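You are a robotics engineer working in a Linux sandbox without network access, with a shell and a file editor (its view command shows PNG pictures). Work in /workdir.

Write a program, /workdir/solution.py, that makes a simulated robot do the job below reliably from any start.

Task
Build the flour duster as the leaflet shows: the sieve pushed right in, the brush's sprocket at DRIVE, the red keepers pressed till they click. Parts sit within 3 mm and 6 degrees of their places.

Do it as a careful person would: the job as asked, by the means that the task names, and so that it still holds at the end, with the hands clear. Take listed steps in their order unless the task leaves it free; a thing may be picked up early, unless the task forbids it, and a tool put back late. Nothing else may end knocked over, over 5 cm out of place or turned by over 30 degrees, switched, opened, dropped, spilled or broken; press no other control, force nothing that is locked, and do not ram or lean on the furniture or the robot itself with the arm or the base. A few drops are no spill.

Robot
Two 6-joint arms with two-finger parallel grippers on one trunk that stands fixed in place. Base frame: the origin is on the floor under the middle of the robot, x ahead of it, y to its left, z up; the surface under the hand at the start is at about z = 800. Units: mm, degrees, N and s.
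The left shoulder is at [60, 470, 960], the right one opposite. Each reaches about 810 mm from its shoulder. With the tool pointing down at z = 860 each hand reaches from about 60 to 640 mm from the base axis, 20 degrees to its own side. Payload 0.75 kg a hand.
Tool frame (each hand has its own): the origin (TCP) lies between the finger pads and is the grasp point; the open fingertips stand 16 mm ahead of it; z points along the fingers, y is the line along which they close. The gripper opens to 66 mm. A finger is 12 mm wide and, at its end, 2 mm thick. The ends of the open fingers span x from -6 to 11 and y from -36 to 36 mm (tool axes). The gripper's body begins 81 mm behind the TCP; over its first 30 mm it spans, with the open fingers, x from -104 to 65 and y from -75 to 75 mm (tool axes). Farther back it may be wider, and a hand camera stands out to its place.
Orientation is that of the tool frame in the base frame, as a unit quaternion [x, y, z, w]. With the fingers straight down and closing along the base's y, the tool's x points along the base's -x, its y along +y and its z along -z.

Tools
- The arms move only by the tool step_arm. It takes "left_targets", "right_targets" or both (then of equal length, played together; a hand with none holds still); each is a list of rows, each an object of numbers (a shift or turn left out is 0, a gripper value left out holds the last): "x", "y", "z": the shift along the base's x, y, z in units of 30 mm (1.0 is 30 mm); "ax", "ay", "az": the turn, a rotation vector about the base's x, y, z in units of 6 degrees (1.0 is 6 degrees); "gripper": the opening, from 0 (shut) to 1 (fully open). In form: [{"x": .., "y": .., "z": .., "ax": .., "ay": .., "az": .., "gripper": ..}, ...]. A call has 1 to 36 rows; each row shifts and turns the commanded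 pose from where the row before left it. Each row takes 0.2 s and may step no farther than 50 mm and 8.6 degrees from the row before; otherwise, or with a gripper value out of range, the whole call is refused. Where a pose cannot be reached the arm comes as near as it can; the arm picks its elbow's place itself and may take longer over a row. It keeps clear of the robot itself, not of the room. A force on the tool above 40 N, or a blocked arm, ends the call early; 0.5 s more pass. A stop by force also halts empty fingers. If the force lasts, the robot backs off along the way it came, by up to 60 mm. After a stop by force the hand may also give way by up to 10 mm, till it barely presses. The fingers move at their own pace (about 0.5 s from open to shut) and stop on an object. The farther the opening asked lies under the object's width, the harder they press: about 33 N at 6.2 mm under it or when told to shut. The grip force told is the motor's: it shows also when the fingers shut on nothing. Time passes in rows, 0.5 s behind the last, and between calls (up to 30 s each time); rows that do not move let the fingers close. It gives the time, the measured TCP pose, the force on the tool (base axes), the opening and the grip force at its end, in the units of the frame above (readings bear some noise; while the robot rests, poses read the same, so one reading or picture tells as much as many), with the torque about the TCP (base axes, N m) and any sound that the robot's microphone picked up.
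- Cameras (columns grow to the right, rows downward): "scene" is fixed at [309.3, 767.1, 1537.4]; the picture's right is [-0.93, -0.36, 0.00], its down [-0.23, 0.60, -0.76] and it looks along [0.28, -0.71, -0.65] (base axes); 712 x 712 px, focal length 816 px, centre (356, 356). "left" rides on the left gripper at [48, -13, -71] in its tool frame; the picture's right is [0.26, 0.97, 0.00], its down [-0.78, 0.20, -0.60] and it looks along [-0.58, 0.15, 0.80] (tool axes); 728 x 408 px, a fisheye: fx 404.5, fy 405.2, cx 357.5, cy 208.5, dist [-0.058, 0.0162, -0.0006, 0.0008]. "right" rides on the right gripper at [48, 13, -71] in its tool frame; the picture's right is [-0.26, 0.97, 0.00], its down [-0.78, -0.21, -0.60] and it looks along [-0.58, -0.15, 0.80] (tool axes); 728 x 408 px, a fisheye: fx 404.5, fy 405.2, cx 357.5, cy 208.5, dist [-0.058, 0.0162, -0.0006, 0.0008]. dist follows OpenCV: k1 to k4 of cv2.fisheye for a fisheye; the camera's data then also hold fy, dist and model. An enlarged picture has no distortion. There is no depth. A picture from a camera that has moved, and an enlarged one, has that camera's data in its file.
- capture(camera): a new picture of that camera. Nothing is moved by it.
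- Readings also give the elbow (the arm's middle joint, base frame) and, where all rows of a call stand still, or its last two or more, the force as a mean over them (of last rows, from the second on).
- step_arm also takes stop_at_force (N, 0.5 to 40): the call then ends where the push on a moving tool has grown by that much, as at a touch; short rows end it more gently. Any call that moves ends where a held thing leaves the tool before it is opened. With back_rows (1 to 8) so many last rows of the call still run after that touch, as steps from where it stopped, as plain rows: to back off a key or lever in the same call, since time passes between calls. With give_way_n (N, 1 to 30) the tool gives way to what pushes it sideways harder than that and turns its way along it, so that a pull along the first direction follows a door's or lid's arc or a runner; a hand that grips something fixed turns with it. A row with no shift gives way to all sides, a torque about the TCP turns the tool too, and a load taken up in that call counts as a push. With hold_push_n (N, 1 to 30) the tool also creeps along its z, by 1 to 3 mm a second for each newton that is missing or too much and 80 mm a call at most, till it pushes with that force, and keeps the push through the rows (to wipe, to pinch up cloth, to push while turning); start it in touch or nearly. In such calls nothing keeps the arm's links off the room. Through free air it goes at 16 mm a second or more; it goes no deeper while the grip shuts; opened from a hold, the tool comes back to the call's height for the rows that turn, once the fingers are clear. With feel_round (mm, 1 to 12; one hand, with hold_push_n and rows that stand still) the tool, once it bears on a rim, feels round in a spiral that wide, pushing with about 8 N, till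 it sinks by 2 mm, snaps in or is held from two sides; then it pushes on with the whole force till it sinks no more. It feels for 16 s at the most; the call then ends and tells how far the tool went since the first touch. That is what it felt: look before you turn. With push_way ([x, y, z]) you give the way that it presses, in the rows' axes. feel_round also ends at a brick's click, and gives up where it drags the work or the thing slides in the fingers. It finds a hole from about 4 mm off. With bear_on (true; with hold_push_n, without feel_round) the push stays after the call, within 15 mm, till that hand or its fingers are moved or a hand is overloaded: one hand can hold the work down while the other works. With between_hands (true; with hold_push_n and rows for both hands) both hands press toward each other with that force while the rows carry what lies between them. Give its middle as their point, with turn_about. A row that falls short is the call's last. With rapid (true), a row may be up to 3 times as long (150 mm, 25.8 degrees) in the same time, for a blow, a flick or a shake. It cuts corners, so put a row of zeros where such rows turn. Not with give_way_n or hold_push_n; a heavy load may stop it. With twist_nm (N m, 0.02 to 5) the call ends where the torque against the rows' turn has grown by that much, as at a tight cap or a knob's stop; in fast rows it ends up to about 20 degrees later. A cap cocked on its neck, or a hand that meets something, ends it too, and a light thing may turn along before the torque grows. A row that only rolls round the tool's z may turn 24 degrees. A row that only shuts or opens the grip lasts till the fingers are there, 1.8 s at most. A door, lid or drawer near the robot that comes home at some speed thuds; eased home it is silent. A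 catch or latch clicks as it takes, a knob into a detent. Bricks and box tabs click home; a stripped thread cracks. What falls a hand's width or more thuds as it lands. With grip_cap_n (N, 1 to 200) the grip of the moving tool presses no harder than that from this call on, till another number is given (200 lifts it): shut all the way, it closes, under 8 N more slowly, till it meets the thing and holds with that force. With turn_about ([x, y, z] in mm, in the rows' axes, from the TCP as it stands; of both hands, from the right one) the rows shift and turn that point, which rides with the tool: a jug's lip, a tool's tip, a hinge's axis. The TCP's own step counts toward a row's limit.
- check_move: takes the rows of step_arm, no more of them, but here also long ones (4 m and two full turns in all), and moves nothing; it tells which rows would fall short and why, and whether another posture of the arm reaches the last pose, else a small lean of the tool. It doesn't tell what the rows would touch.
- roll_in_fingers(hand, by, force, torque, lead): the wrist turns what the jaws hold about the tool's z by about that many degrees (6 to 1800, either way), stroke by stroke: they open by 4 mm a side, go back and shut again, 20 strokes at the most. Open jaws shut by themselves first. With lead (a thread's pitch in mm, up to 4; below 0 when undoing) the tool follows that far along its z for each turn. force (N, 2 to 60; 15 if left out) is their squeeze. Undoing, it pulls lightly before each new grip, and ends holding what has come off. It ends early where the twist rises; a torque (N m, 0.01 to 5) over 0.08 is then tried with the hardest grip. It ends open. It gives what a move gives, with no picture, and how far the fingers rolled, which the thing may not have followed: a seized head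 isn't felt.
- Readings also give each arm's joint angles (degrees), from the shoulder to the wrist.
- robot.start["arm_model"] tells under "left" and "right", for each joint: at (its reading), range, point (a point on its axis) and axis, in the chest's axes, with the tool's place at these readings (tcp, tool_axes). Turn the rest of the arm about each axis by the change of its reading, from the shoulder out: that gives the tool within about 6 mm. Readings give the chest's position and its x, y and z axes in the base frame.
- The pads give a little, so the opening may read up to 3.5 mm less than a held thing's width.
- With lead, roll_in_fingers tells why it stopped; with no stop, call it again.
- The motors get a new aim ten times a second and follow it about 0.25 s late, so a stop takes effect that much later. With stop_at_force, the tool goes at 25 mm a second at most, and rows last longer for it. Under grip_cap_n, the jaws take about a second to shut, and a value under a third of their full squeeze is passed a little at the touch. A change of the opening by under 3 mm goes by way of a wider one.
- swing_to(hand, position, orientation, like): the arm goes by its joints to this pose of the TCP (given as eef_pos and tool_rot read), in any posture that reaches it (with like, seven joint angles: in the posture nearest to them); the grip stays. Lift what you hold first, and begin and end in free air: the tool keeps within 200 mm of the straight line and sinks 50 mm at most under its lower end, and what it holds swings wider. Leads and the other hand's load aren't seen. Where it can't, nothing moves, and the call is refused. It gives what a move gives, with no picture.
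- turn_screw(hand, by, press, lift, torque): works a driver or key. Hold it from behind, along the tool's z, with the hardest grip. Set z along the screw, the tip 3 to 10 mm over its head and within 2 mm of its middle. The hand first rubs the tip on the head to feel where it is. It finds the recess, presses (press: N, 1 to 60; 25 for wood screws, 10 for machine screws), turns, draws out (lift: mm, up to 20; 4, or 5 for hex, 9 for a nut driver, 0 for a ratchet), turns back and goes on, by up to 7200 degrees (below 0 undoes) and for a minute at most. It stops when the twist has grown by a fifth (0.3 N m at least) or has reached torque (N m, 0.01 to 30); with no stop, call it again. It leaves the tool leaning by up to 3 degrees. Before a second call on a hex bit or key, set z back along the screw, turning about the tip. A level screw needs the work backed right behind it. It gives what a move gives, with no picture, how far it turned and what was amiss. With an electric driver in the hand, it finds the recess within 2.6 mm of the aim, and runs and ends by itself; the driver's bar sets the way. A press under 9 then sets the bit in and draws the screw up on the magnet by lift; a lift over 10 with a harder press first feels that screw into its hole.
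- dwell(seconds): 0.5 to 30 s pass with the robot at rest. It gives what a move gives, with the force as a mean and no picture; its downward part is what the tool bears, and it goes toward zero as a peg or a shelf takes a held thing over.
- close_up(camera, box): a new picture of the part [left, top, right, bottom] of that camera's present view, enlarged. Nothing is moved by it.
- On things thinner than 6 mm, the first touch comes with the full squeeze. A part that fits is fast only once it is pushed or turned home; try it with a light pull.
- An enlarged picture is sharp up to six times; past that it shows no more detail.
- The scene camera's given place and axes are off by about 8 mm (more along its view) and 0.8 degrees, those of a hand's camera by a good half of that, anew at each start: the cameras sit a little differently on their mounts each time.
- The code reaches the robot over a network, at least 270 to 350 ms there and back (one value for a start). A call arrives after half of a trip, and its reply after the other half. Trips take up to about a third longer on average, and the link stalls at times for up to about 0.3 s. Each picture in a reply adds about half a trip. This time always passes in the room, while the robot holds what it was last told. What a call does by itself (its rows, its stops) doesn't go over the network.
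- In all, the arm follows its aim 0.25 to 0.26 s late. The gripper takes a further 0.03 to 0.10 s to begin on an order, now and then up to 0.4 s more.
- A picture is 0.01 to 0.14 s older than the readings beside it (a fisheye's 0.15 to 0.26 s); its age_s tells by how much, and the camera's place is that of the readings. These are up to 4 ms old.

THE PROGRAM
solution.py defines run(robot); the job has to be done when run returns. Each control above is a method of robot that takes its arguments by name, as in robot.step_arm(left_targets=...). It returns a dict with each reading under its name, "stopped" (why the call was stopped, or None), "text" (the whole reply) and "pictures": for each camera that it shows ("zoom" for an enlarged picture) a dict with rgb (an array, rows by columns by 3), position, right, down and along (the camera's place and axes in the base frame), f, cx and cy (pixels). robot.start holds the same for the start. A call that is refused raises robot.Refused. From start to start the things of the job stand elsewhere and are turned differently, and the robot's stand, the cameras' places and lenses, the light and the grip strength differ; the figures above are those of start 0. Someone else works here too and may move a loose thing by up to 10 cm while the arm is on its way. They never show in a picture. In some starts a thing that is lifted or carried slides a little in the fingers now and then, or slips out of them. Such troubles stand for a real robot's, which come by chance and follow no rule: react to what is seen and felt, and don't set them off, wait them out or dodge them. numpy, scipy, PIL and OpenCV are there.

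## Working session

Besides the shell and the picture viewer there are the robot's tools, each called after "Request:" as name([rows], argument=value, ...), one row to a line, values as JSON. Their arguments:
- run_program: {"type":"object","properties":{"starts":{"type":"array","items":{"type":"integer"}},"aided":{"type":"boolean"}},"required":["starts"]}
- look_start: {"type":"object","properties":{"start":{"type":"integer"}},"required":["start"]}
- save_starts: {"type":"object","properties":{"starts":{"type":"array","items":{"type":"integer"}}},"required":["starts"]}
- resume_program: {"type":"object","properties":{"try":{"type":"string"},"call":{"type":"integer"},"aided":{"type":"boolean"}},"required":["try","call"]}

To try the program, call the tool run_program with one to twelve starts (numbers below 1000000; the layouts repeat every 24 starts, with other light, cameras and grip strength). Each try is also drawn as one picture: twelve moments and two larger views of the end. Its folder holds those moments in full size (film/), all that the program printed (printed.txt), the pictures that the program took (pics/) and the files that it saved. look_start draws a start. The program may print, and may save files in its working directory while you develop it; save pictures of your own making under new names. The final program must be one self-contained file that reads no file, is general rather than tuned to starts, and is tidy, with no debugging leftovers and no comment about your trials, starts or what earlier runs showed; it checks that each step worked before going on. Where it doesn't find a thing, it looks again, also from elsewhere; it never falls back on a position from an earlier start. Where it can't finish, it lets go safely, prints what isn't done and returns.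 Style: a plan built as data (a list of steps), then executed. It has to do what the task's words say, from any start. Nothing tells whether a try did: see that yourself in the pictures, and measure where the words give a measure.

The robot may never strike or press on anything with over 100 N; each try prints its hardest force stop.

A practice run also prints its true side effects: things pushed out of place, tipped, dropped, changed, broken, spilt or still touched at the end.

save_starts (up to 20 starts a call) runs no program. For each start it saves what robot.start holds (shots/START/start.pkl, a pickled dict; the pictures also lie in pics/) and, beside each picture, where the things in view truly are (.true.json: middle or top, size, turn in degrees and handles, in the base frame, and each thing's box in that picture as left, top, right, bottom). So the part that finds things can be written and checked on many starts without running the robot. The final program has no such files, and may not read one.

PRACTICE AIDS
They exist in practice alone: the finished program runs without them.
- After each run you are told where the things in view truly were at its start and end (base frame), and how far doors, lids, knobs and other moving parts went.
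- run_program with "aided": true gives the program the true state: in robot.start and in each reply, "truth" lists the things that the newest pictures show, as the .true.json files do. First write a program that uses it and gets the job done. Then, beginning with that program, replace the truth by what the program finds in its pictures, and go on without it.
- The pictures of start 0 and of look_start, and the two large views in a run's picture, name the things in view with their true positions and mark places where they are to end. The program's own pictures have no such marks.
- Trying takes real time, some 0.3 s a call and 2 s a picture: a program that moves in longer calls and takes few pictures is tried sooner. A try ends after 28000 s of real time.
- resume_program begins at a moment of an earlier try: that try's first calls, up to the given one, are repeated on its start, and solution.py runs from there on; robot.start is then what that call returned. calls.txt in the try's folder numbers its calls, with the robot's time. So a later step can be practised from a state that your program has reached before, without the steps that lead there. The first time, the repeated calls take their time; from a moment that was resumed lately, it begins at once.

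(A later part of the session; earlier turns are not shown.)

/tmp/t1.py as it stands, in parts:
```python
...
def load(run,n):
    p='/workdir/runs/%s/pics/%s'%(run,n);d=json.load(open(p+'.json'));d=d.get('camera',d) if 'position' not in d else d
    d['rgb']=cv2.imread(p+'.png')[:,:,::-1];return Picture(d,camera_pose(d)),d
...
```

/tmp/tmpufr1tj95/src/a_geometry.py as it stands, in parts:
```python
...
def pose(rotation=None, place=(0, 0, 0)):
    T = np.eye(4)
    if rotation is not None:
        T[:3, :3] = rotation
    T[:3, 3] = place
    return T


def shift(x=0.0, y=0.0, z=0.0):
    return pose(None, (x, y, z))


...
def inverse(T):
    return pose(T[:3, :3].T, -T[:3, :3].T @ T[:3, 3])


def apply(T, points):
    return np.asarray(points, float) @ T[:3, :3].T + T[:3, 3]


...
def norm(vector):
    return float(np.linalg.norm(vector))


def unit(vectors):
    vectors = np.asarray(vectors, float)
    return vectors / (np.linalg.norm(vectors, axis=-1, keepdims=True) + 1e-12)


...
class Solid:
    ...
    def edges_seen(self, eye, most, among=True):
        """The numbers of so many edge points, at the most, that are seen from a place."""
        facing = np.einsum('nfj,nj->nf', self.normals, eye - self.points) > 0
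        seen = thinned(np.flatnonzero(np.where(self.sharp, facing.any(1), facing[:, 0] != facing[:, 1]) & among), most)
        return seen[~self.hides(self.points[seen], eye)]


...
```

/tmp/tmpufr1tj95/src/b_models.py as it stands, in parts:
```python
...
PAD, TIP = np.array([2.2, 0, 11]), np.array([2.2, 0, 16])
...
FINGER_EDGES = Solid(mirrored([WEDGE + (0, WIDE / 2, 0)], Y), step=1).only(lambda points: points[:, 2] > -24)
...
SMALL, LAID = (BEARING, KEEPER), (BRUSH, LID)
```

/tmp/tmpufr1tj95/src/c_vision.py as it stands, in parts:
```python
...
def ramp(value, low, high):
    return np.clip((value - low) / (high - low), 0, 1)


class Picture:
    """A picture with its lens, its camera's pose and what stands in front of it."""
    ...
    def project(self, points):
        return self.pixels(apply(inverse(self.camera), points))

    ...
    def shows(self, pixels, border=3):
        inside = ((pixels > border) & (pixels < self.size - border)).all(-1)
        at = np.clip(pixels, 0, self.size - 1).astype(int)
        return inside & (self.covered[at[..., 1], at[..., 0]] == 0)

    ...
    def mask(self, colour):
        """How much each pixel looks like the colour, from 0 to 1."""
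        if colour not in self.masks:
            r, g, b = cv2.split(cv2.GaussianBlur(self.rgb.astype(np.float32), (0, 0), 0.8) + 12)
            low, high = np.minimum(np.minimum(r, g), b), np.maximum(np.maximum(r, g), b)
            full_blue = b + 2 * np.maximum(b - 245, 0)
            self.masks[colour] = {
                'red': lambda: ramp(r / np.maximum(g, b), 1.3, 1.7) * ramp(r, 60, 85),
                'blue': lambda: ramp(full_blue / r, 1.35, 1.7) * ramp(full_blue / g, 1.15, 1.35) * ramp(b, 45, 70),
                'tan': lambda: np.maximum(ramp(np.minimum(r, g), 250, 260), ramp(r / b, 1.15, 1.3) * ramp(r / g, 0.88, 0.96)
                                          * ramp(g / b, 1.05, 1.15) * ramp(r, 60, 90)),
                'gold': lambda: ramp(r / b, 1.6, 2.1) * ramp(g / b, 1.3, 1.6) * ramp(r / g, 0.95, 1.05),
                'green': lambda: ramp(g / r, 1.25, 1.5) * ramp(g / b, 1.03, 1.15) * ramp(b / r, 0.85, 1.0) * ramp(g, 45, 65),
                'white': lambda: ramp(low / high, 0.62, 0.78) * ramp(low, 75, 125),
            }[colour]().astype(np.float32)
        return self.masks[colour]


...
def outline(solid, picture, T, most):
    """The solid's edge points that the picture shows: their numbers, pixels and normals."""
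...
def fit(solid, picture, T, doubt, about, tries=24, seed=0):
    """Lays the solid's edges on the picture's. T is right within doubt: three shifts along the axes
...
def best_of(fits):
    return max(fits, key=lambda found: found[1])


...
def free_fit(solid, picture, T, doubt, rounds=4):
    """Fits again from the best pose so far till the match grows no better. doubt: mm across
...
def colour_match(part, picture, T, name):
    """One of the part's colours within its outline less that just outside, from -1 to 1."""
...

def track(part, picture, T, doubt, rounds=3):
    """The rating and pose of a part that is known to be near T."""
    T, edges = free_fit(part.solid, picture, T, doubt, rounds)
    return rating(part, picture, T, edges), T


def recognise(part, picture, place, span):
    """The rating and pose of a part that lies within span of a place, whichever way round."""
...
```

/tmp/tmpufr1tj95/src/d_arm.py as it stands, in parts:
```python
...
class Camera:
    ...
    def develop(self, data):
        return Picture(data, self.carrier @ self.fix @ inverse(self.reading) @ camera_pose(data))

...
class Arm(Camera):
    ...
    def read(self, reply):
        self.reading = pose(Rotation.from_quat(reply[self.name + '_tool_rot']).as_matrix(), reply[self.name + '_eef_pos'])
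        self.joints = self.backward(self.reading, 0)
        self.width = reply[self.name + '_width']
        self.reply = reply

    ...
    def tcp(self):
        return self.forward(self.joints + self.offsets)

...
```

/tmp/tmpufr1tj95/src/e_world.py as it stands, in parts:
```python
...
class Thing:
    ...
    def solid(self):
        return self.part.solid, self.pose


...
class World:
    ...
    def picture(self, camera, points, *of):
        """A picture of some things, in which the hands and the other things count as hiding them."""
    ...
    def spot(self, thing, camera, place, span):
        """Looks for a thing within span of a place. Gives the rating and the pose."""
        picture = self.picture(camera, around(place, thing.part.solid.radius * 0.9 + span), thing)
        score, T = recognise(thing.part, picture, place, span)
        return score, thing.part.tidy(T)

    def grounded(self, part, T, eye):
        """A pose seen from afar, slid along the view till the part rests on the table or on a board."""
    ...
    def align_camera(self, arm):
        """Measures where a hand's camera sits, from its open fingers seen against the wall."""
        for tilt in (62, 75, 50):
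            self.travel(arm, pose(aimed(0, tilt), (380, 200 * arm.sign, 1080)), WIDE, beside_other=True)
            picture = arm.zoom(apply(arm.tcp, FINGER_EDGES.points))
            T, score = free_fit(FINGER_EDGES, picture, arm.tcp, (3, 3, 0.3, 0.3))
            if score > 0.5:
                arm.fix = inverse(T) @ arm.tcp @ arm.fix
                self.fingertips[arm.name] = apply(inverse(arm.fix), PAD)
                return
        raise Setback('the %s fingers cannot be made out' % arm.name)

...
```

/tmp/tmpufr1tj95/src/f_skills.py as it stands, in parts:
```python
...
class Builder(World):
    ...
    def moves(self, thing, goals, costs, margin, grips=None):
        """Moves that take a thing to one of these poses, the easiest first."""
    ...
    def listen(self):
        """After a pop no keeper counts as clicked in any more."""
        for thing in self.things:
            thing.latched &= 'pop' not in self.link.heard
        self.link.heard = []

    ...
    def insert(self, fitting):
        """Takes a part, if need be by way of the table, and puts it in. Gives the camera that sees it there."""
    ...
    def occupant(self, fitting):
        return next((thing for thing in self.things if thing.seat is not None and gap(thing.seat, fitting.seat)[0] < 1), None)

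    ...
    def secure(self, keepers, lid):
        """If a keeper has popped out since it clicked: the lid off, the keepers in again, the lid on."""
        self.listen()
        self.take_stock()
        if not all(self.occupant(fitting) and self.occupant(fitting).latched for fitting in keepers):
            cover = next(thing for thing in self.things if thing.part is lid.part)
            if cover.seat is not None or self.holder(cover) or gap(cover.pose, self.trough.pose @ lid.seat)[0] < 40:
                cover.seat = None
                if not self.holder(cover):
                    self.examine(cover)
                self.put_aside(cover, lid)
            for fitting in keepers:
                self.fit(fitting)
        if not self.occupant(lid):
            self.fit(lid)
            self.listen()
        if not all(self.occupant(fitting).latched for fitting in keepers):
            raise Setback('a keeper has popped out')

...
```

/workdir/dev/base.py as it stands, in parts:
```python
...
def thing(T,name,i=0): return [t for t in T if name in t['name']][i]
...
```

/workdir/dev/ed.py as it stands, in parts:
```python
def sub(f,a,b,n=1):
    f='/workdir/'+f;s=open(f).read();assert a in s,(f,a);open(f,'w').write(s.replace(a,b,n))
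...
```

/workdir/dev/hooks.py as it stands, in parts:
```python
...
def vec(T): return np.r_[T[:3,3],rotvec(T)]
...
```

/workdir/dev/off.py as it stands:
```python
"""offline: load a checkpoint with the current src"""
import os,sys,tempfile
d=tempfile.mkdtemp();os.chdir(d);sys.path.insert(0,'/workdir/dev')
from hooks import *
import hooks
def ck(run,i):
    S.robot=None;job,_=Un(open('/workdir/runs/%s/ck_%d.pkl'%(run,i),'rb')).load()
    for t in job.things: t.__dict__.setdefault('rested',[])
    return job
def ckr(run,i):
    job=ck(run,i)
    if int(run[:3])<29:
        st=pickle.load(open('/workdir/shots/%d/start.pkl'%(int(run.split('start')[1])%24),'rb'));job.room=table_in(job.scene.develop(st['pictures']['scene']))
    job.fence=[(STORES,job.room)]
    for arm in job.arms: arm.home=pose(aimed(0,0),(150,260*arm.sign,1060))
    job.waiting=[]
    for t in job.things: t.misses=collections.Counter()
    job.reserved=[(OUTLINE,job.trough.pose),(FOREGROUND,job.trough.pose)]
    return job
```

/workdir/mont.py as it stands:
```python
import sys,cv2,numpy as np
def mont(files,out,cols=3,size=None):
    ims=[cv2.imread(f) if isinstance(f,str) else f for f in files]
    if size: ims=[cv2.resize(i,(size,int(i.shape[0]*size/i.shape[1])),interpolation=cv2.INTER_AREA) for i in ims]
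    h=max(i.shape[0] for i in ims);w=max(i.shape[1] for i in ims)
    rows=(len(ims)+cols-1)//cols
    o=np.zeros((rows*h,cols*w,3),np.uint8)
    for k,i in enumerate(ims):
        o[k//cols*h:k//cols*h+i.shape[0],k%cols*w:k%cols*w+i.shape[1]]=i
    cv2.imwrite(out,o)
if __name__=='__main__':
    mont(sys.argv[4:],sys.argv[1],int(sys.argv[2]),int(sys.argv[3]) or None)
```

View /workdir/v/a.png

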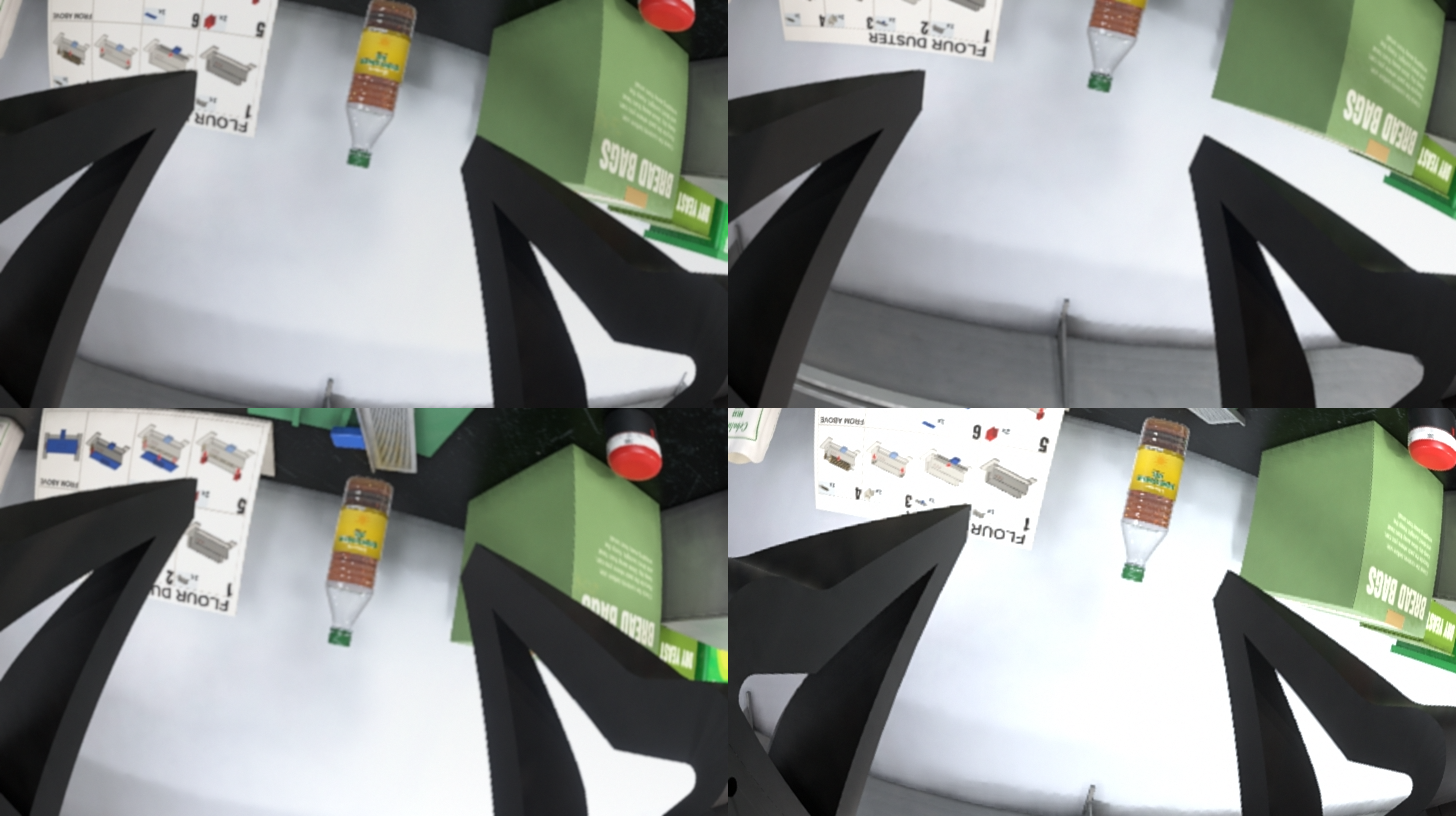

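```bash
cd /workdir/runs; grep -h "\] fix " 025_*/trace.txt 028_*/trace.txt 033_*/trace.txt | sed 's/.*\[\(.*\)\]$/\1/' | python -c "
import sys,numpy as np
a=np.array([list(map(float,l.split())) for l in sys.stdin]);print(len(a),a.mean(0).round(2),a.std(0).round(2),np.abs(a).max(0))"; sed -n 1,200p 033_start26/trace.txt | grep -n "" | sed -n 4,22p | cut -c1-190; grep "spot bearing\|spot keeper" 033_start26/trace.txt | head -60 | cut -c1-100 | awk 'NR<=12 || /1\.[2-9][0-9] \(/'
```

```text
70 [-1.73  0.08  0.82 -0.04 -0.09  0.03] [3.85 2.73 4.61 0.22 0.27 0.28] [12.9  6.5 15.3  0.6  0.9  0.9]
4:[4 7s] fix right [-1.4  2.8  1.7  0.5 -0.1 -0. ]
5:[4 7s] == step 2 measure the arms
6:[8 14s] spot trough scene 1.92 (551.9 34.1 -6.7 y-134.7 t0.3) err [20.8 12.9 -6.7] y1 tilt 0 1.2s
7:[9 14s] spot trough scene 1.89 (551.8 34.3 -6.5 y-134.7 t0.3) err [20.7 13.1 -6.5] y1 tilt 0 1.1s
8:[9 14s] calib 0.03 [0. 0. 0. 0. 0. 0.] [0. 0. 0. 0. 0. 0.] (548.6 30.6 0.0 y-134.7 t0.0) 0.2s
9:[11 22s] spot trough left 1.49 (526.2 22.3 -2.9 y-135.3 t2.1) err [-3.3  1.8 -2.9] y1 tilt 0 1.3s
10:[11 22s] calib 0.04 [ 0.4 -0.1 -0.1  1.7 -1.   0.1] [-0. -0.  0.  0.  0.  0.] (543.0 30.3 0.0 y-134.9 t0.0) 0.5s
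11:[13 27s] spot trough left 1.58 (544.3 33.3 1.9 y-134.6 t0.5) err [13.  12.2  1.9] y1 tilt 0 1.4s
12:[13 27s] calib 0.22 [ 0.7  0.   0.1  1.8 -1.6  0.5] [-0.  0.  0.  0. -0. -0.] (546.7 31.9 0.0 y-135.0 t0.0) 1.0s
13:[15 36s] spot trough left 0.45 (607.2 -73.0 4.6 y35.1 t1.2) err [ 22.1 -41.8   4.6] y171 tilt 0 1.3s
14:[17 41s] spot trough left 0.71 (597.4 17.6 11.5 y51.3 t3.4) err [11.3 46.  11.4] y-173 tilt 0 1.3s
15:[19 47s] spot trough left 1.90 (601.7 -17.7 -0.4 y45.5 t0.4) err [15.5 13.  -0.4] y-178 tilt 0 1.6s
16:[19 47s] calib 8.34 [10.2  3.2 -4.6  2.7 -1.1 13.2] [ 0. -0. -0. -0. -0. -0.] (636.5 75.0 0.0 y-138.8 t0.0) 1.3s
17:[19 47s] PRINT measure the arms: the views of the trough disagree
18:[24 58s] spot trough scene 1.81 (691.2 20.5 0.6 y-135.5 t2.4) err [103.5  50.7   0.6] y0 tilt 0 1.3s
19:[25 58s] spot trough scene 1.80 (691.2 20.4 0.6 y-135.6 t2.4) err [103.6  50.6   0.6] y0 tilt 0 1.3s
20:[25 58s] calib 0.04 [0. 0. 0. 0. 0. 0.] [0. 0. 0. 0. 0. 0.] (605.2 -19.9 0.0 y-134.4 t0.0) 0.3s
21:[27 67s] spot trough left 1.39 (585.1 -31.1 -1.4 y-134.7 t2.1) err [ 0.3  1.  -1.4] y1 tilt 0 1.4s
22:[27 67s] calib 0.07 [ 0.5 -0.2 -0.1  1.9 -0.2  0.1] [ 0. -0. -0. -0. -0. -0.] (596.3 -19.8 0.0 y-134.7 t0.0) 0.5s
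[50 131s] spot keeper scene 1.98 (584.0 298.3 8.3 y58.2 t0.5) err [0.1 0.2 0.8] y0 tilt 0 1.8s
[51 131s] spot keeper scene 2.23 (532.3 451.9 8.6 y12.2 t22.2) err [-1.7  1.   2.1] y0 tilt 23 2.0s
[52 131s] spot bearing scene 1.69 (378.4 256.3 5.0 y156.4 t0.2) err [-0.5  1.4  5.1] y0 tilt 0 2.0s
[53 131s] spot bearing scene 1.11 (569.2 -227.0 11.6 y-4.9 t24.0) err [ -22.4 -448.9    2.9] y-8 til
[54 131s] spot bearing scene 1.20 (588.1 223.7 9.3 y3.4 t0.5) err [0.1 0.8 1.4] y0 tilt 0 1.9s
[55 131s] spot bearing scene 0.51 (713.9 577.3 13.8 y-4.1 t25.6) err [122.1 355.1   5. ] y-7 tilt 0 
[58 162s] spot bearing left 0.00 (590.2 643.3 20.0 y-15.0 t90.0) err [ -0.1 411.5   3. ] y-18 tilt 0
[59 162s] spot bearing left 0.85 (616.2 89.0 16.8 y96.9 t93.6) err [  34.9 -140.2   -0.7] y-86 tilt 
[60 162s] spot bearing left 0.64 (244.9 583.4 11.5 y0.3 t8.3) err [-132.9  327.9   11.5] y24 tilt 0 
[64 176s] spot bearing right 0.44 (725.1 117.6 20.0 y120.0 t90.0) err [ 145.  -100.9    3. ] y-63 ti
[65 176s] spot bearing right 0.86 (252.1 -391.6 24.3 y-89.6 t83.0) err [-135.9 -646.6   16.4] y-66 t
[66 176s] spot bearing right 0.63 (571.8 -210.4 21.0 y-7.2 t88.0) err [ -17.3 -442.4    4.3] y-10 ti
[85 226s] spot bearing left 1.20 (589.5 226.8 5.7 y2.8 t0.5) err [ 1.6  3.8 -2.2] y-0 tilt 0 1.9s
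[113 287s] spot bearing scene 1.20 (588.0 223.7 9.3 y3.4 t0.5) err [0.  0.8 1.4] y0 tilt 0 2.2s
[157 381s] spot bearing left 1.55 (591.0 223.5 8.1 y3.6 t0.4) err [3.  0.4 0.2] y1 tilt 0 2.1s
[161 400s] spot bearing left 1.72 (382.2 256.3 -0.4 y156.3 t0.4) err [ 3.2  1.3 -0.3] y0 tilt 0 2.1s
```

```bash
cd /workdir/runs/033_start26; grep -n "spot bearing" trace.txt | sed -n '13,60p' | awk '$6>0.95' | cut -c1-110; ls fits | grep "^05[4]\|^085\|^157" | grep jpg; python ../../mont.py ../../v/a.png 3 480 fits/054_spot_bearing.jpg fits/085_spot_bearing.jpg $(ls pics/*_left.png | sed -n 3p)
```

```text
62:[85 226s] spot bearing left 1.20 (589.5 226.8 5.7 y2.8 t0.5) err [ 1.6  3.8 -2.2] y-0 tilt 0 1.9s
68:[97 251s] spot bearing left 0.99 (544.9 613.0 27.5 y138.1 t151.3) err [-44.  385.7   2.6] y-45 tilt 0 2.2s
71:[103 270s] spot bearing right 0.99 (589.2 226.0 7.1 y3.9 t1.0) err [ 1.3  2.8 -0.8] y1 tilt 0 1.8s
73:[105 270s] spot bearing right 1.09 (654.0 -516.7 11.5 y89.9 t35.4) err [  66.  -744.9    2. ] y87 tilt 0 1.
76:[113 287s] spot bearing scene 1.20 (588.0 223.7 9.3 y3.4 t0.5) err [0.  0.8 1.4] y0 tilt 0 2.2s
78:[117 302s] spot bearing left 1.04 (246.6 418.1 19.2 y-179.7 t88.4) err [-132.4  172.2   10.4] y24 tilt 0 1.
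92:[143 358s] spot bearing left 1.04 (589.2 226.6 5.9 y2.7 t0.5) err [ 1.2  3.7 -2. ] y-0 tilt 0 1.6s
100:[157 381s] spot bearing left 1.55 (591.0 223.5 8.1 y3.6 t0.4) err [3.  0.4 0.2] y1 tilt 0 2.1s
103:[161 400s] spot bearing left 1.72 (382.2 256.3 -0.4 y156.3 t0.4) err [ 3.2  1.3 -0.3] y0 tilt 0 2.1s
144:[213 519s] spot bearing left 1.86 (370.8 281.4 0.1 y60.1 t0.7) err [2.9 1.4 0.2] y0 tilt 0 2.0s
164:[235 564s] spot bearing left 1.48 (591.4 222.9 8.2 y3.3 t0.3) err [ 3.4 -0.1  0.3] y0 tilt 0 2.2s
054_spot_bearing.jpg
085_spot_bearing.jpg
157_spot_bearing.jpg
```

View /workdir/v/a.png

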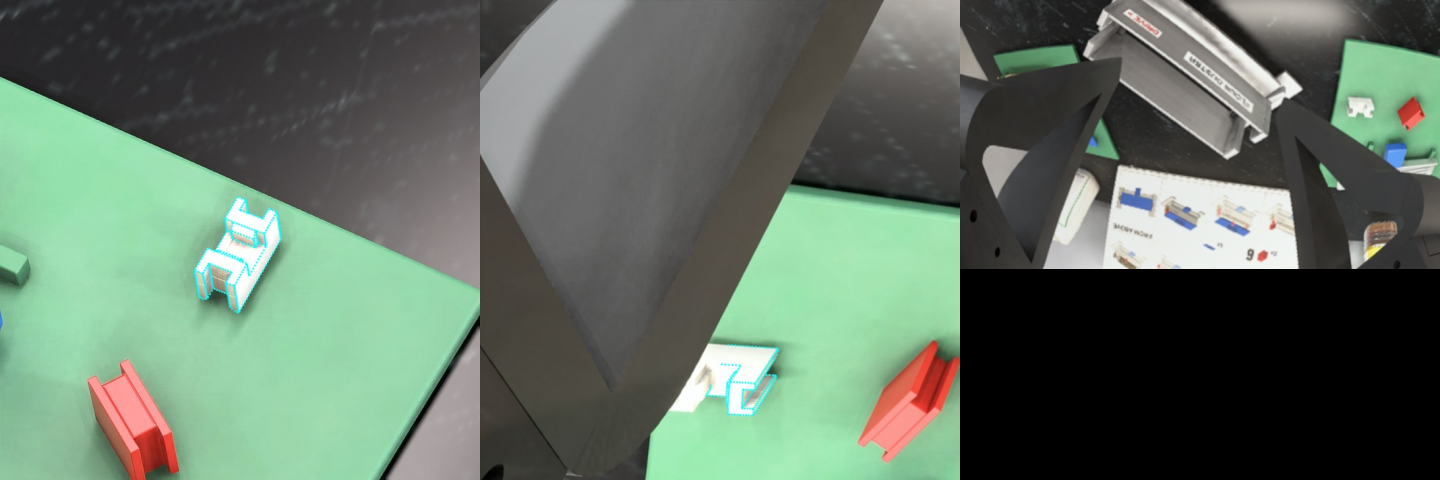

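```bash
cd /workdir/dev; cat > t41.py <<'EOF'
from off import *
import re
def loadfit(f):
    d=pickle.load(open(f,'rb'));P=Picture(dict(rgb=cv2.imdecode(d['rgb'],1),f=d['focal'][0],fy=d['focal'][1],cx=d['centre'][0],cy=d['centre'][1],dist=d['fisheye'],model='fisheye' if d['fisheye'] is not None else None),d['camera'])
    P.covered=cv2.imdecode(d['covered'],0);P.hiders=[(eval(n),T) for n,T in d['hiders']];return P,[(eval(n),T) for n,T in d['items']]
def spots(name,runs):
    for d in runs:
        L={}
        for l in open(d+'/trace.txt'):
            m=re.match(r'\[(\d+) \d+s\] spot %s (\w+) ([\d.-]+) .*err \[(.*?)\]'%name,l)
            if m: L[int(m[1])]=(m[2],float(m[3]),norm(list(map(float,m[4].split()))))
        for n,(cam,s,e) in L.items(): yield d,n,cam,s,e,d+'/fits/%03d_spot_%s.pkl'%(n,name)
if __name__=='__main__':
  out=[]
  for d,n,cam,s,e,f in spots('bearing',sorted(glob.glob('/workdir/runs/03[013]_*')+glob.glob('/workdir/runs/028_*'))):
    P,items=loadfit(f);T=items[0][1];c0=colour_match(BEARING,P,T,'white');w=P.mask('white');row=[s,e]
    r,g,b=cv2.split(cv2.GaussianBlur(P.rgb.astype(np.float32),(0,0),0.8)+12)
    for lo,hi in ((1.1,1.25),(1.15,1.3),(1.2,1.35)):
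        P.masks['white']=(w*ramp(g/r,hi,lo)).astype(np.float32);row.append(s+1.05*(colour_match(BEARING,P,T,'white')-c0))
    out.append((d[-11:],n,cam,*row))
  pickle.dump(out,open('/tmp/t41.pkl','wb'))
  a=np.array([o[3:] for o in out]);good=a[:,1]<16
  np.set_printoptions(precision=2)
  print(good.sum(),(~good).sum())
  for k in (0,2,3,4): print(k,np.percentile(a[good,k],(0,1,3,10,50)),np.sort(a[~good,k])[-8:])
  for o in sorted((o for o in out if o[4]<16),key=lambda o:o[3])[:12]: print(o[:3],np.array(o[3:]))
  for o in sorted((o for o in out if o[4]>=16),key=lambda o:-o[6])[:8]: print(o[:3],np.array(o[3:]))
EOF
python t41.py
```

```text
218 346
0 [0.35 1.04 1.2  1.37 1.82] [1.28 1.43 1.48 1.49 1.59 1.72 1.75 1.84]
2 [0.35 1.2  1.38 1.6  1.91] [1.28 1.43 1.48 1.49 1.59 1.72 1.75 1.84]
3 [0.35 1.2  1.37 1.6  1.9 ] [1.28 1.43 1.48 1.49 1.59 1.72 1.75 1.84]
4 [0.35 1.2  1.37 1.59 1.9 ] [1.28 1.43 1.48 1.49 1.59 1.72 1.75 1.84]
('033_start29', 619, 'right') [ 0.35 11.99  0.35  0.35  0.35]
('033_start26', 103, 'right') [0.99 3.19 1.66 1.59 1.49]
('033_start26', 143, 'left') [1.04 4.37 1.38 1.37 1.35]
('/028_start7', 145, 'left') [1.05 4.18 1.05 1.05 1.05]
('033_start35', 47, 'left') [ 1.19 12.43  1.19  1.19  1.19]
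('033_start26', 54, 'scene') [1.2  1.62 1.77 1.74 1.66]
('033_start26', 85, 'left') [1.2  4.67 1.58 1.56 1.53]
('033_start26', 113, 'scene') [1.2  1.61 1.78 1.74 1.66]
('031_start19', 37, 'scene') [1.22 8.24 1.22 1.22 1.22]
('/028_start6', 135, 'left') [1.24 3.62 1.62 1.61 1.6 ]
('/028_start6', 137, 'left') [1.26 3.11 1.62 1.6  1.57]
('/028_start2', 37, 'scene') [1.27 3.6  1.78 1.74 1.69]
('033_start35', 39, 'left') [ 1.84 40.79  1.84  1.84  1.84]
('033_start29', 402, 'left') [  1.75 105.64   1.75   1.75   1.75]
('030_start18', 42, 'scene') [ 1.72 16.03  1.72  1.72  1.72]
('030_start13', 37, 'scene') [ 1.59 20.05  1.59  1.59  1.59]
('033_start29', 430, 'left') [  1.49 106.3    1.49   1.49   1.49]
('028_start16', 38, 'left') [  1.48 132.25   1.48   1.48   1.48]
('033_start29', 330, 'left') [  1.43 303.49   1.43   1.43   1.43]
('033_start29', 664, 'scene') [  1.28 702.43   1.28   1.28   1.28]
```

```bash
cd /workdir/runs; python ../mont.py ../v/a.png 4 360 033_start29/fits/{402,430,330,664}_spot_bearing.jpg 028_start16/fits/038_spot_bearing.jpg 028_start7/fits/145_spot_bearing.jpg 033_start29/film/11*.png 033_start30/film/11*.png; grep -A28 FORCED 033_start30/trace.txt | grep -v ray | cut -c1-150
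```

```text
[172 411s] FORCED DROP ('keeper', (0, 0, 0))
[176 419s] PRINT click in the keeper opposite DRIVE: forced drop
[180 423s] spot trough left 1.78 (386.8 48.9 -0.5 y-147.3 t0.2) err [ 5.6 -1.  -0.5] y1 tilt 0 0.9s
[183 428s] spot keeper scene 1.66 (481.9 123.0 20.0 y49.0 t87.5) err [ 25.2  47.9 -63.4] y53 tilt 37 1.2s
[185 434s] spot keeper left 2.15 (538.7 369.3 6.3 y38.8 t0.5) err [ 4.7  2.2 -1.2] y-0 tilt 0 1.6s
[185 434s] take keeper left w15 pad [ 0.   0.  22.5] tilt 15 q [ -8.  29.  93. -13.  48.  51.]
[187 439s] refine keeper edges 0.66 rating 2.10 (537.8 367.4 6.7 y39.0 t0.6) moved 2.1 0.2 err [ 3.8  0.3 -0.8] y-0 tilt 0
[189 443s]   push lag [ 0.4 -1.6  0.3] F [-0.3, -0.3, 3.1] w 30.7
[190 444s]   reach 1 [ 0.7  0.5 -0.7] (1.3, 2)
[191 445s]   took w 14.1
[192 447s] insert keeper q [-41.  33.  75.  -5.  58.  19.]
[194 450s] PRINT click in the keeper opposite DRIVE: the trough is not where it was
[198 456s] spot trough right 1.83 (385.9 51.1 -0.1 y-147.2 t0.2) err [ 4.8  1.  -0.1] y1 tilt 0 0.9s
[198 456s] insert keeper q [-41.  33.  76.  -5.  57.  19.]
[201 461s] PRINT click in the keeper opposite DRIVE: the trough is not where it was
[205 468s] spot trough right 2.14 (385.7 50.7 -0.0 y-147.2 t0.1) err [ 4.7  0.7 -0. ] y1 tilt 0 1.1s
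[205 468s] move_aside 0.4s
[205 468s] set_down keeper (370.0 175.0 0.0 y45.0 t0.0) q [-43.  19. 113.  -1.  33.   3.]
[208 477s] hold keeper True 0.64 w14.1 moved [-0.  -0.5  0.   0.2  0.  -0.2] err [ 4.9 -2.1 -0.8] y0 tilt 1
[209 480s]   reach 1 [-1.2  1.  -0.4] (3,)
[210 481s]   push lag [-0.9  0.3 -0.2] F [0.7, -1.0, 6.7] w 14.1
[215 487s] spot keeper left 1.93 (371.8 175.6 -0.5 y45.1 t0.2) err [ 4.9 -0.4  0. ] y0 tilt 0 2.8s
[215 487s] take keeper left w15 pad [ 0.   0.  22.5] tilt 15 q [-43.  19. 113.  -1.  34.   3.]
[217 493s] refine keeper edges 0.74 rating 2.02 (371.8 173.9 -0.1 y45.2 t0.2) moved 1.7 0.1 err [ 4.8 -2.1  0.4] y0 tilt 0
[219 497s]   push lag [0.4 0.  0.3] F [-4.4, 4.6, 2.0] w 31.0
[220 498s]   took w 14.1
[221 499s] insert keeper q [-41.  33.  76.  -5.  58.  19.]
[223 503s] PRINT click in the keeper opposite DRIVE: the trough is not where it was
[227 509s] spot trough right 1.93 (386.4 51.3 0.1 y-147.0 t0.3) err [5.2 1.3 0.1] y1 tilt 0 1.6s
```

View /workdir/v/a.png

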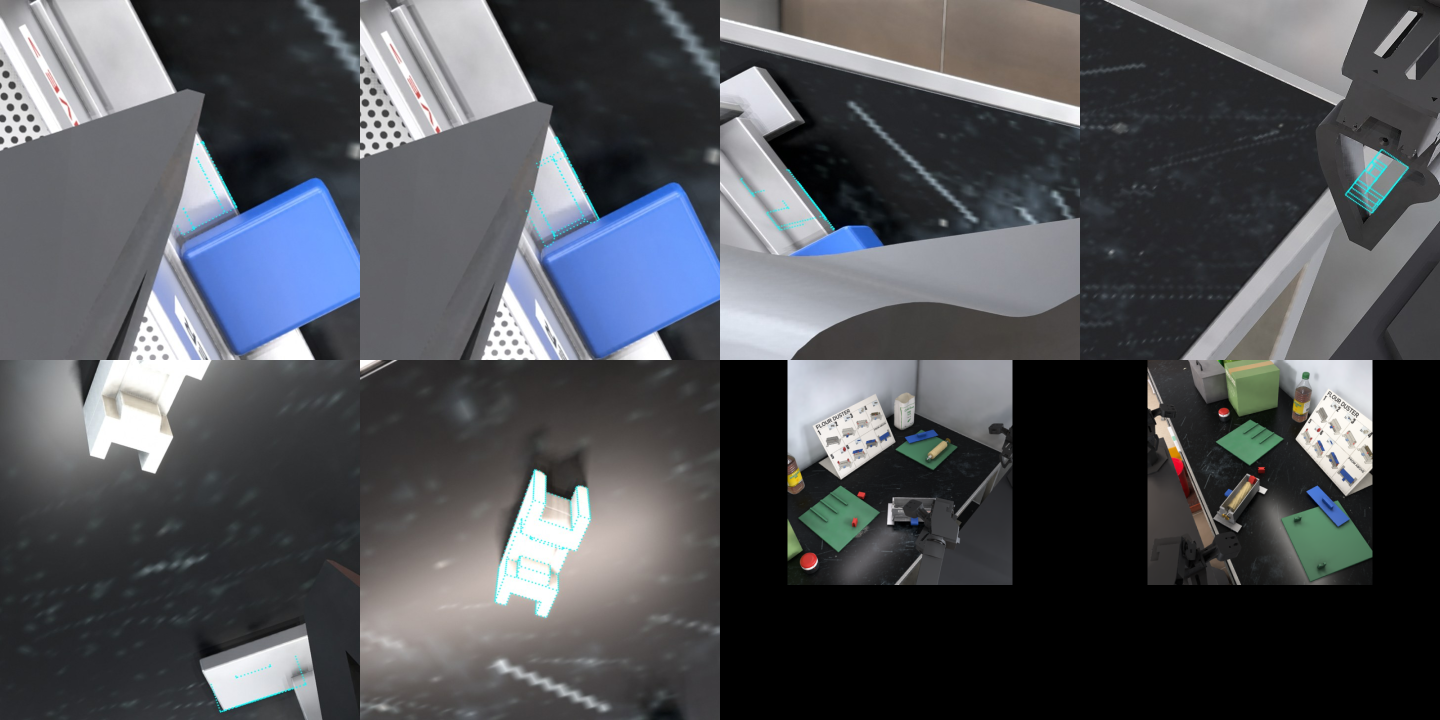

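```bash
cd /workdir/dev; cat > t42.py <<'EOF'
from t41 import *
def frac(solid,P,T):
    a=len(outline(solid,P,T,200)[0]);h=P.hiders;P.hiders=[];b=len(outline(solid,P,T,200)[0]);P.hiders=h
    seen=solid.edges_seen(apply(inverse(T),P.camera[:3,3]),200);c=P.shows(P.project(apply(T,solid.points[seen]))).mean()
    return a/max(b,1),c
np.set_printoptions(precision=2)
runs=sorted(glob.glob('/workdir/runs/03[013]_*')+glob.glob('/workdir/runs/028_*'))
for name in ('bearing','keeper','sieve','brush','lid','trough'):
    out=[]
    for d,n,cam,s,e,f in spots(name,runs):
        if s<1.15 or (name=='trough' and n%4): continue
        P,items=loadfit(f);out.append((d[-11:],n,cam,s,e,*frac(items[0][0],P,items[0][1])))
    good=[o for o in out if o[4]<30]
    print(name,len(good),'unhidden',np.percentile([o[5] for o in good],(0,1,3,10)),'both',np.percentile([o[5]*o[6] for o in good],(0,1,3,10)))
    print('   low true',[(o[0],o[1],o[3],round(o[5],2),round(o[6],2)) for o in sorted(good,key=lambda o:o[5]*o[6])[:3]])
    print('   false',[(o[0][:3]+o[0][-2:],o[1],o[3],round(o[4]),round(o[5],2),round(float(o[6]),2)) for o in out if o[4]>=30 and '033_start29' not in o[0] and name!='trough'][:12])
EOF
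python t42.py | sed 's/np.float64//g'
```

```text
bearing 216 unhidden [0.57 1.   1.   1.  ] both [0.57 0.97 1.   1.  ]
   low true [('033_start26', 85, 1.2, 0.57, (1.0)), ('033_start35', 47, 1.19, 1.0, (0.9)), ('033_start25', 84, 1.96, 1.0, (0.97))]
   false [('02811', 36, 1.23, 387, 0.22, 1.0), ('02816', 38, 1.48, 132, 0.66, 1.0), ('/03t7', 38, 1.17, 338, 0.27, 1.0), ('03335', 39, 1.84, 41, 1.0, 0.99)]
keeper 165 unhidden [1. 1. 1. 1.] both [1. 1. 1. 1.]
   low true [('/028_start0', 33, 2.22, 1.0, (1.0)), ('/028_start0', 34, 2.13, 1.0, (1.0)), ('028_start10', 33, 1.84, 1.0, (1.0))]
   false [('03330', 183, 1.66, 83, 0.07, 1.0)]
sieve 133 unhidden [0.53 0.83 1.   1.  ] both [0.48 0.77 0.86 0.89]
   low true [('031_start19', 127, 1.57, 0.53, (0.91)), ('031_start19', 136, 1.55, 0.76, (0.99)), ('030_start20', 92, 2.07, 1.0, (0.83))]
   false [('03119', 125, 1.9, 34, 0.32, 1.0)]
brush 86 unhidden [1. 1. 1. 1.] both [0.51 0.6  0.63 0.69]
   low true [('/028_start8', 173, 1.89, 1.0, (0.51)), ('031_start10', 180, 2.0, 1.0, (0.61)), ('030_start10', 151, 1.99, 1.0, (0.62))]
   false []
lid 107 unhidden [0.87 0.87 0.99 1.  ] both [0.78 0.8  0.87 0.91]
   low true [('/028_start9', 39, 1.69, 1.0, (0.78)), ('/030_start9', 40, 1.71, 1.0, (0.8)), ('/031_start9', 40, 1.7, 1.0, (0.81))]
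   false [('/02t7', 343, 1.51, 97, 0.16, 1.0), ('/02t7', 348, 1.5, 97, 0.16, 1.0)]
trough 153 unhidden [0.2  0.58 0.71 1.  ] both [0.19 0.53 0.66 0.79]
   low true [('033_start27', 272, 2.26, 0.2, (0.94)), ('033_start25', 244, 1.88, 0.55, (0.95)), ('030_start10', 264, 1.65, 0.61, (0.89))]
   false []
```

```bash
cd /workdir; cat > /tmp/e1.py <<'EOF'
import sys; sys.path.insert(0,'/workdir/dev')
from ed import *
sub('src/c_vision.py',"ramp(low / high, 0.62, 0.78) * ramp(low, 75, 125),","ramp(low / high, 0.62, 0.78) * ramp(low, 75, 125) * ramp(g / r, 1.3, 1.15),")
sub('src/c_vision.py','''def track(part''','''def share_shown(solid, picture, T):
    """How much of the solid's outline is neither hidden nor out of the picture."""
    whole = solid.edges_seen(apply(inverse(T), picture.camera[:3, 3]), len(solid.points))
    return len(outline(solid, picture, T, len(solid.points))[0]) / max(len(whole), 1)


def track(part''')
sub('src/e_world.py','''        score, T = recognise(thing.part, picture, place, span)
''','''        score, T = recognise(thing.part, picture, place, span)
        if thing.part in SMALL:
            score *= ramp(share_shown(thing.part.solid, picture, T), 0.3, 0.9)
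''')
sub('src/e_world.py','''            T, score = free_fit(FINGER_EDGES, picture, arm.tcp, (3, 3, 0.3, 0.3))
''','''            T, _ = best_of(free_fit(FINGER_EDGES, picture, arm.tcp @ shift(*offset), (5, 6, 0.1, 0.1))
                           for offset in itertools.product((0, -10, 10), repeat=2))
            T, score = free_fit(FINGER_EDGES, picture, pose(arm.tcp[:3, :3], T[:3, 3]), (3, 3, 0.3, 0.3))
''')
sub('src/f_skills.py','''        if not self.occupant(lid):
            self.fit(lid)
            self.listen()
''','''        self.fit(lid)
''')
EOF
python /tmp/e1.py; sed -n 1,58p src/a_geometry.py | grep -n -A3 "def shift\|def pose"; cd dev; cat > t43.py <<'EOF'
from off import *
import json
from mv import moves
rng=np.random.default_rng(0)
for run in ('033_start55','033_start24','033_start26','033_start33','031_start0'):
    job=ck(run,0);M={n:(name,k,r) for n,name,k,r in moves(run)};arm=job.left
    f=sorted(glob.glob('/workdir/runs/%s/pics/*_left.png'%run))[1]
    arm.read(M[1][2]);d=json.load(open(f[:-3]+'json'));d['rgb']=cv2.imread(f)[:,:,::-1];P=arm.develop(d);ref=None
    for k in range(7):
        T0=arm.tcp if ref is None else pose(arm.tcp[:3,:3],ref[:3,3]+unit(rng.normal(size=3))*24);t0=time.time()
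        T,_=best_of(free_fit(FINGER_EDGES,P,T0@shift(*o),(5,6,.1,.1)) for o in itertools.product((0,-10,10),repeat=2))
        T,s=free_fit(FINGER_EDGES,P,pose(arm.tcp[:3,:3],T[:3,3]),(3,3,.3,.3))
        if ref is None: ref=T;print(run,vec(inverse(arm.tcp)@T),'%.1fs'%(time.time()-t0),end=' ')
        print('%.2f/%.1f'%(s,norm(apply(T,PAD)-apply(ref,PAD))),end=' ')
    print()
EOF
python t43.py
```

```text
26:def pose(rotation=None, place=(0, 0, 0)):
27-    T = np.eye(4)
28-    if rotation is not None:
29-        T[:3, :3] = rotation
--
34:def shift(x=0.0, y=0.0, z=0.0):
35-    return pose(None, (x, y, z))
36-
37-
033_start55 [11.2 -7.9 -2.2  0.2  0.1 -0.1] 2.3s 0.69/0.0 0.49/22.2 0.69/0.0 0.69/0.0 0.69/0.0 0.69/0.0 0.69/0.0 
033_start24 [ 2.7  3.6  0.  -0.1  0.4  0.4] 3.4s 0.76/0.0 0.76/0.0 0.76/0.0 0.76/0.0 0.76/0.0 0.76/0.0 0.76/0.0 
033_start26 [ 3.7  3.1  5.9  0.3 -0.1 -0.1] 2.2s 0.69/0.0 0.69/0.0 0.69/0.0 0.69/0.0 0.48/22.6 0.69/0.0 0.69/0.0 
033_start33 [-2.4 -2.1 -4.   0.   0.2 -0.3] 1.9s 0.76/0.0 0.76/0.0 0.76/0.0 0.44/21.6 0.76/0.0 0.76/0.0 0.76/0.0 
031_start0 [ 3.9 -2.3 -6.9  0.1  0.2  0.3] 2.1s 0.75/0.0 0.47/22.0 0.75/0.0 0.75/0.0 0.75/0.0 0.75/0.0 0.75/0.0 
```

```bash
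cd /workdir; cat > /tmp/e1.py <<'EOF'
import sys; sys.path.insert(0,'/workdir/dev')
from ed import *
sub('src/e_world.py',"for offset in itertools.product((0, -10, 10), repeat=2))","for offset in [(0, 0, 0), *box(-9, 9, -9, 9, -9, 9)])")
sub('dev/t43.py',"itertools.product((0,-10,10),repeat=2)","[(0,0,0),*box(-9,9,-9,9,-9,9)]")
EOF
python /tmp/e1.py; cd dev; python t43.py; head -c 900 ../shots/7/pics/000_scene.true.json
```

```text
033_start55 [11.2 -7.9 -2.2  0.2  0.1 -0.1] 1.8s 0.69/0.0 0.49/22.3 0.69/0.0 0.69/0.0 0.69/0.0 0.69/0.0 0.69/0.0 
033_start24 [ 2.7  3.6  0.  -0.1  0.4  0.4] 2.7s 0.76/0.0 0.76/0.0 0.76/0.0 0.76/0.0 0.76/0.0 0.76/0.0 0.76/0.0 
033_start26 [ 3.7  3.1  5.9  0.3 -0.1 -0.1] 2.3s 0.69/0.0 0.69/0.0 0.69/0.0 0.69/0.0 0.69/0.0 0.69/0.0 0.69/0.0 
033_start33 [-2.4 -2.1 -4.   0.   0.2 -0.3] 1.9s 0.76/0.0 0.76/0.0 0.76/0.0 0.76/0.0 0.76/0.0 0.76/0.0 0.76/0.0 
031_start0 [ 3.9 -2.3 -6.9  0.1  0.2  0.3] 2.2s 0.75/0.0 0.75/0.0 0.75/0.0 0.75/0.0 0.75/0.0 0.75/0.0 0.75/0.0 
{"time_s": 0.0, "things": [{"name": "flour duster trough", "centre": [430.0, -90.0, 844.0], "size": [240.0, 120.0, 88.0], "yaw": 4.0, "tilt": 0, "foot_top_z": [800.0, 888.0], "box": [329, 360, 507, 489]}, {"name": "sieve drawer", "centre": [742.0, 261.0, 824.0], "size": [178.0, 104.0, 14.0], "yaw": 20.0, "tilt": 0, "foot_top_z": [817.0, 831.0], "box": [15, 488, 161, 567]}, {"name": "shaft bearing", "centre": [550.0, 178.0, 817.0], "size": [15.0, 32.0, 18.0], "yaw": -12.0, "tilt": 0, "foot_top_z": [808.0, 826.0], "box": [239, 520, 266, 550]}, {"name": "shaft bearing", "centre": [459.0, 25.0, 809.0], "size": [15.0, 32.0, 18.0], "yaw": 128.0, "tilt": 0, "foot_top_z": [800.0, 818.0], "box": [355, 470, 381, 490]}, {"name": "brush roller", "centre": [566.0, -364.0, 833.0], "size": [224.0, 41.0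, 41.0], "yaw": -90.0, "tilt": 11, "foot_top_z": [809.0, 857.0], "box": [384, 236, 450, 323]}, {"name"
```

Request:
save_starts(starts=[500,501,502,503,504,505,506,507,508,509,510,511,512,513,514,515,516,517,518,519])

```text
shots/500: start.pkl, pics/000_scene.true.json, pics/000_right.true.json, pics/000_left.true.json
shots/501: start.pkl, pics/000_scene.true.json, pics/000_right.true.json, pics/000_left.true.json
shots/502: start.pkl, pics/000_scene.true.json, pics/000_right.true.json, pics/000_left.true.json
shots/503: start.pkl, pics/000_scene.true.json, pics/000_right.true.json, pics/000_left.true.json
shots/504: start.pkl, pics/000_scene.true.json, pics/000_right.true.json, pics/000_left.true.json
shots/505: start.pkl, pics/000_scene.true.json, pics/000_right.true.json, pics/000_left.true.json
shots/506: start.pkl, pics/000_scene.true.json, pics/000_right.true.json, pics/000_left.true.json
shots/507: start.pkl, pics/000_scene.true.json, pics/000_right.true.json, pics/000_left.true.json
shots/508: start.pkl, pics/000_scene.true.json, pics/000_right.true.json, pics/000_left.true.json
shots/509: start.pkl, pics/000_scene.true.json, pics/000_right.true.json, pics/000_left.true.json
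shots/510: start.pkl, pics/000_scene.true.json, pics/000_right.true.json, pics/000_left.true.json
shots/511: start.pkl, pics/000_scene.true.json, pics/000_right.true.json, pics/000_left.true.json
shots/512: start.pkl, pics/000_scene.true.json, pics/000_right.true.json, pics/000_left.true.json
shots/513: start.pkl, pics/000_scene.true.json, pics/000_right.true.json, pics/000_left.true.json
shots/514: start.pkl, pics/000_scene.true.json, pics/000_right.true.json, pics/000_left.true.json
shots/515: start.pkl, pics/000_scene.true.json, pics/000_right.true.json, pics/000_left.true.json
shots/516: start.pkl, pics/000_scene.true.json, pics/000_right.true.json, pics/000_left.true.json
shots/517: start.pkl, pics/000_scene.true.json, pics/000_right.true.json, pics/000_left.true.json
shots/518: start.pkl, pics/000_scene.true.json, pics/000_right.true.json, pics/000_left.true.json
shots/519: start.pkl, pics/000_scene.true.json, pics/000_right.true.json, pics/000_left.true.json
```

Request:
save_starts(starts=[520,521,522,523,524,525,526,527,528,529,530,531,532,533,534,535,536,537,538,539])

```text
shots/520: start.pkl, pics/000_scene.true.json, pics/000_right.true.json, pics/000_left.true.json
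shots/521: start.pkl, pics/000_scene.true.json, pics/000_right.true.json, pics/000_left.true.json
shots/522: start.pkl, pics/000_scene.true.json, pics/000_right.true.json, pics/000_left.true.json
shots/523: start.pkl, pics/000_scene.true.json, pics/000_right.true.json, pics/000_left.true.json
shots/524: start.pkl, pics/000_scene.true.json, pics/000_right.true.json, pics/000_left.true.json
shots/525: start.pkl, pics/000_scene.true.json, pics/000_right.true.json, pics/000_left.true.json
shots/526: start.pkl, pics/000_scene.true.json, pics/000_right.true.json, pics/000_left.true.json
shots/527: start.pkl, pics/000_scene.true.json, pics/000_right.true.json, pics/000_left.true.json
shots/528: start.pkl, pics/000_scene.true.json, pics/000_right.true.json, pics/000_left.true.json
shots/529: start.pkl, pics/000_scene.true.json, pics/000_right.true.json, pics/000_left.true.json
shots/530: start.pkl, pics/000_scene.true.json, pics/000_right.true.json, pics/000_left.true.json
shots/531: start.pkl, pics/000_scene.true.json, pics/000_right.true.json, pics/000_left.true.json
shots/532: start.pkl, pics/000_scene.true.json, pics/000_right.true.json, pics/000_left.true.json
shots/533: start.pkl, pics/000_scene.true.json, pics/000_right.true.json, pics/000_left.true.json
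shots/534: start.pkl, pics/000_scene.true.json, pics/000_right.true.json, pics/000_left.true.json
shots/535: start.pkl, pics/000_scene.true.json, pics/000_right.true.json, pics/000_left.true.json
shots/536: start.pkl, pics/000_scene.true.json, pics/000_right.true.json, pics/000_left.true.json
shots/537: start.pkl, pics/000_scene.true.json, pics/000_right.true.json, pics/000_left.true.json
shots/538: start.pkl, pics/000_scene.true.json, pics/000_right.true.json, pics/000_left.true.json
shots/539: start.pkl, pics/000_scene.true.json, pics/000_right.true.json, pics/000_left.true.json
```

Request:
save_starts(starts=[540,541,542,543,544,545,546,547,548,549,550,551,552,553,554,555,556,557,558,559])

```text
shots/540: start.pkl, pics/000_scene.true.json, pics/000_right.true.json, pics/000_left.true.json
shots/541: start.pkl, pics/000_scene.true.json, pics/000_right.true.json, pics/000_left.true.json
shots/542: start.pkl, pics/000_scene.true.json, pics/000_right.true.json, pics/000_left.true.json
shots/543: start.pkl, pics/000_scene.true.json, pics/000_right.true.json, pics/000_left.true.json
shots/544: start.pkl, pics/000_scene.true.json, pics/000_right.true.json, pics/000_left.true.json
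shots/545: start.pkl, pics/000_scene.true.json, pics/000_right.true.json, pics/000_left.true.json
shots/546: start.pkl, pics/000_scene.true.json, pics/000_right.true.json, pics/000_left.true.json
shots/547: start.pkl, pics/000_scene.true.json, pics/000_right.true.json, pics/000_left.true.json
shots/548: start.pkl, pics/000_scene.true.json, pics/000_right.true.json, pics/000_left.true.json
shots/549: start.pkl, pics/000_scene.true.json, pics/000_right.true.json, pics/000_left.true.json
shots/550: start.pkl, pics/000_scene.true.json, pics/000_right.true.json, pics/000_left.true.json
shots/551: start.pkl, pics/000_scene.true.json, pics/000_right.true.json, pics/000_left.true.json
shots/552: start.pkl, pics/000_scene.true.json, pics/000_right.true.json, pics/000_left.true.json
shots/553: start.pkl, pics/000_scene.true.json, pics/000_right.true.json, pics/000_left.true.json
shots/554: start.pkl, pics/000_scene.true.json, pics/000_right.true.json, pics/000_left.true.json
shots/555: start.pkl, pics/000_scene.true.json, pics/000_right.true.json, pics/000_left.true.json
shots/556: start.pkl, pics/000_scene.true.json, pics/000_right.true.json, pics/000_left.true.json
shots/557: start.pkl, pics/000_scene.true.json, pics/000_right.true.json, pics/000_left.true.json
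shots/558: start.pkl, pics/000_scene.true.json, pics/000_right.true.json, pics/000_left.true.json
shots/559: start.pkl, pics/000_scene.true.json, pics/000_right.true.json, pics/000_left.true.json
```

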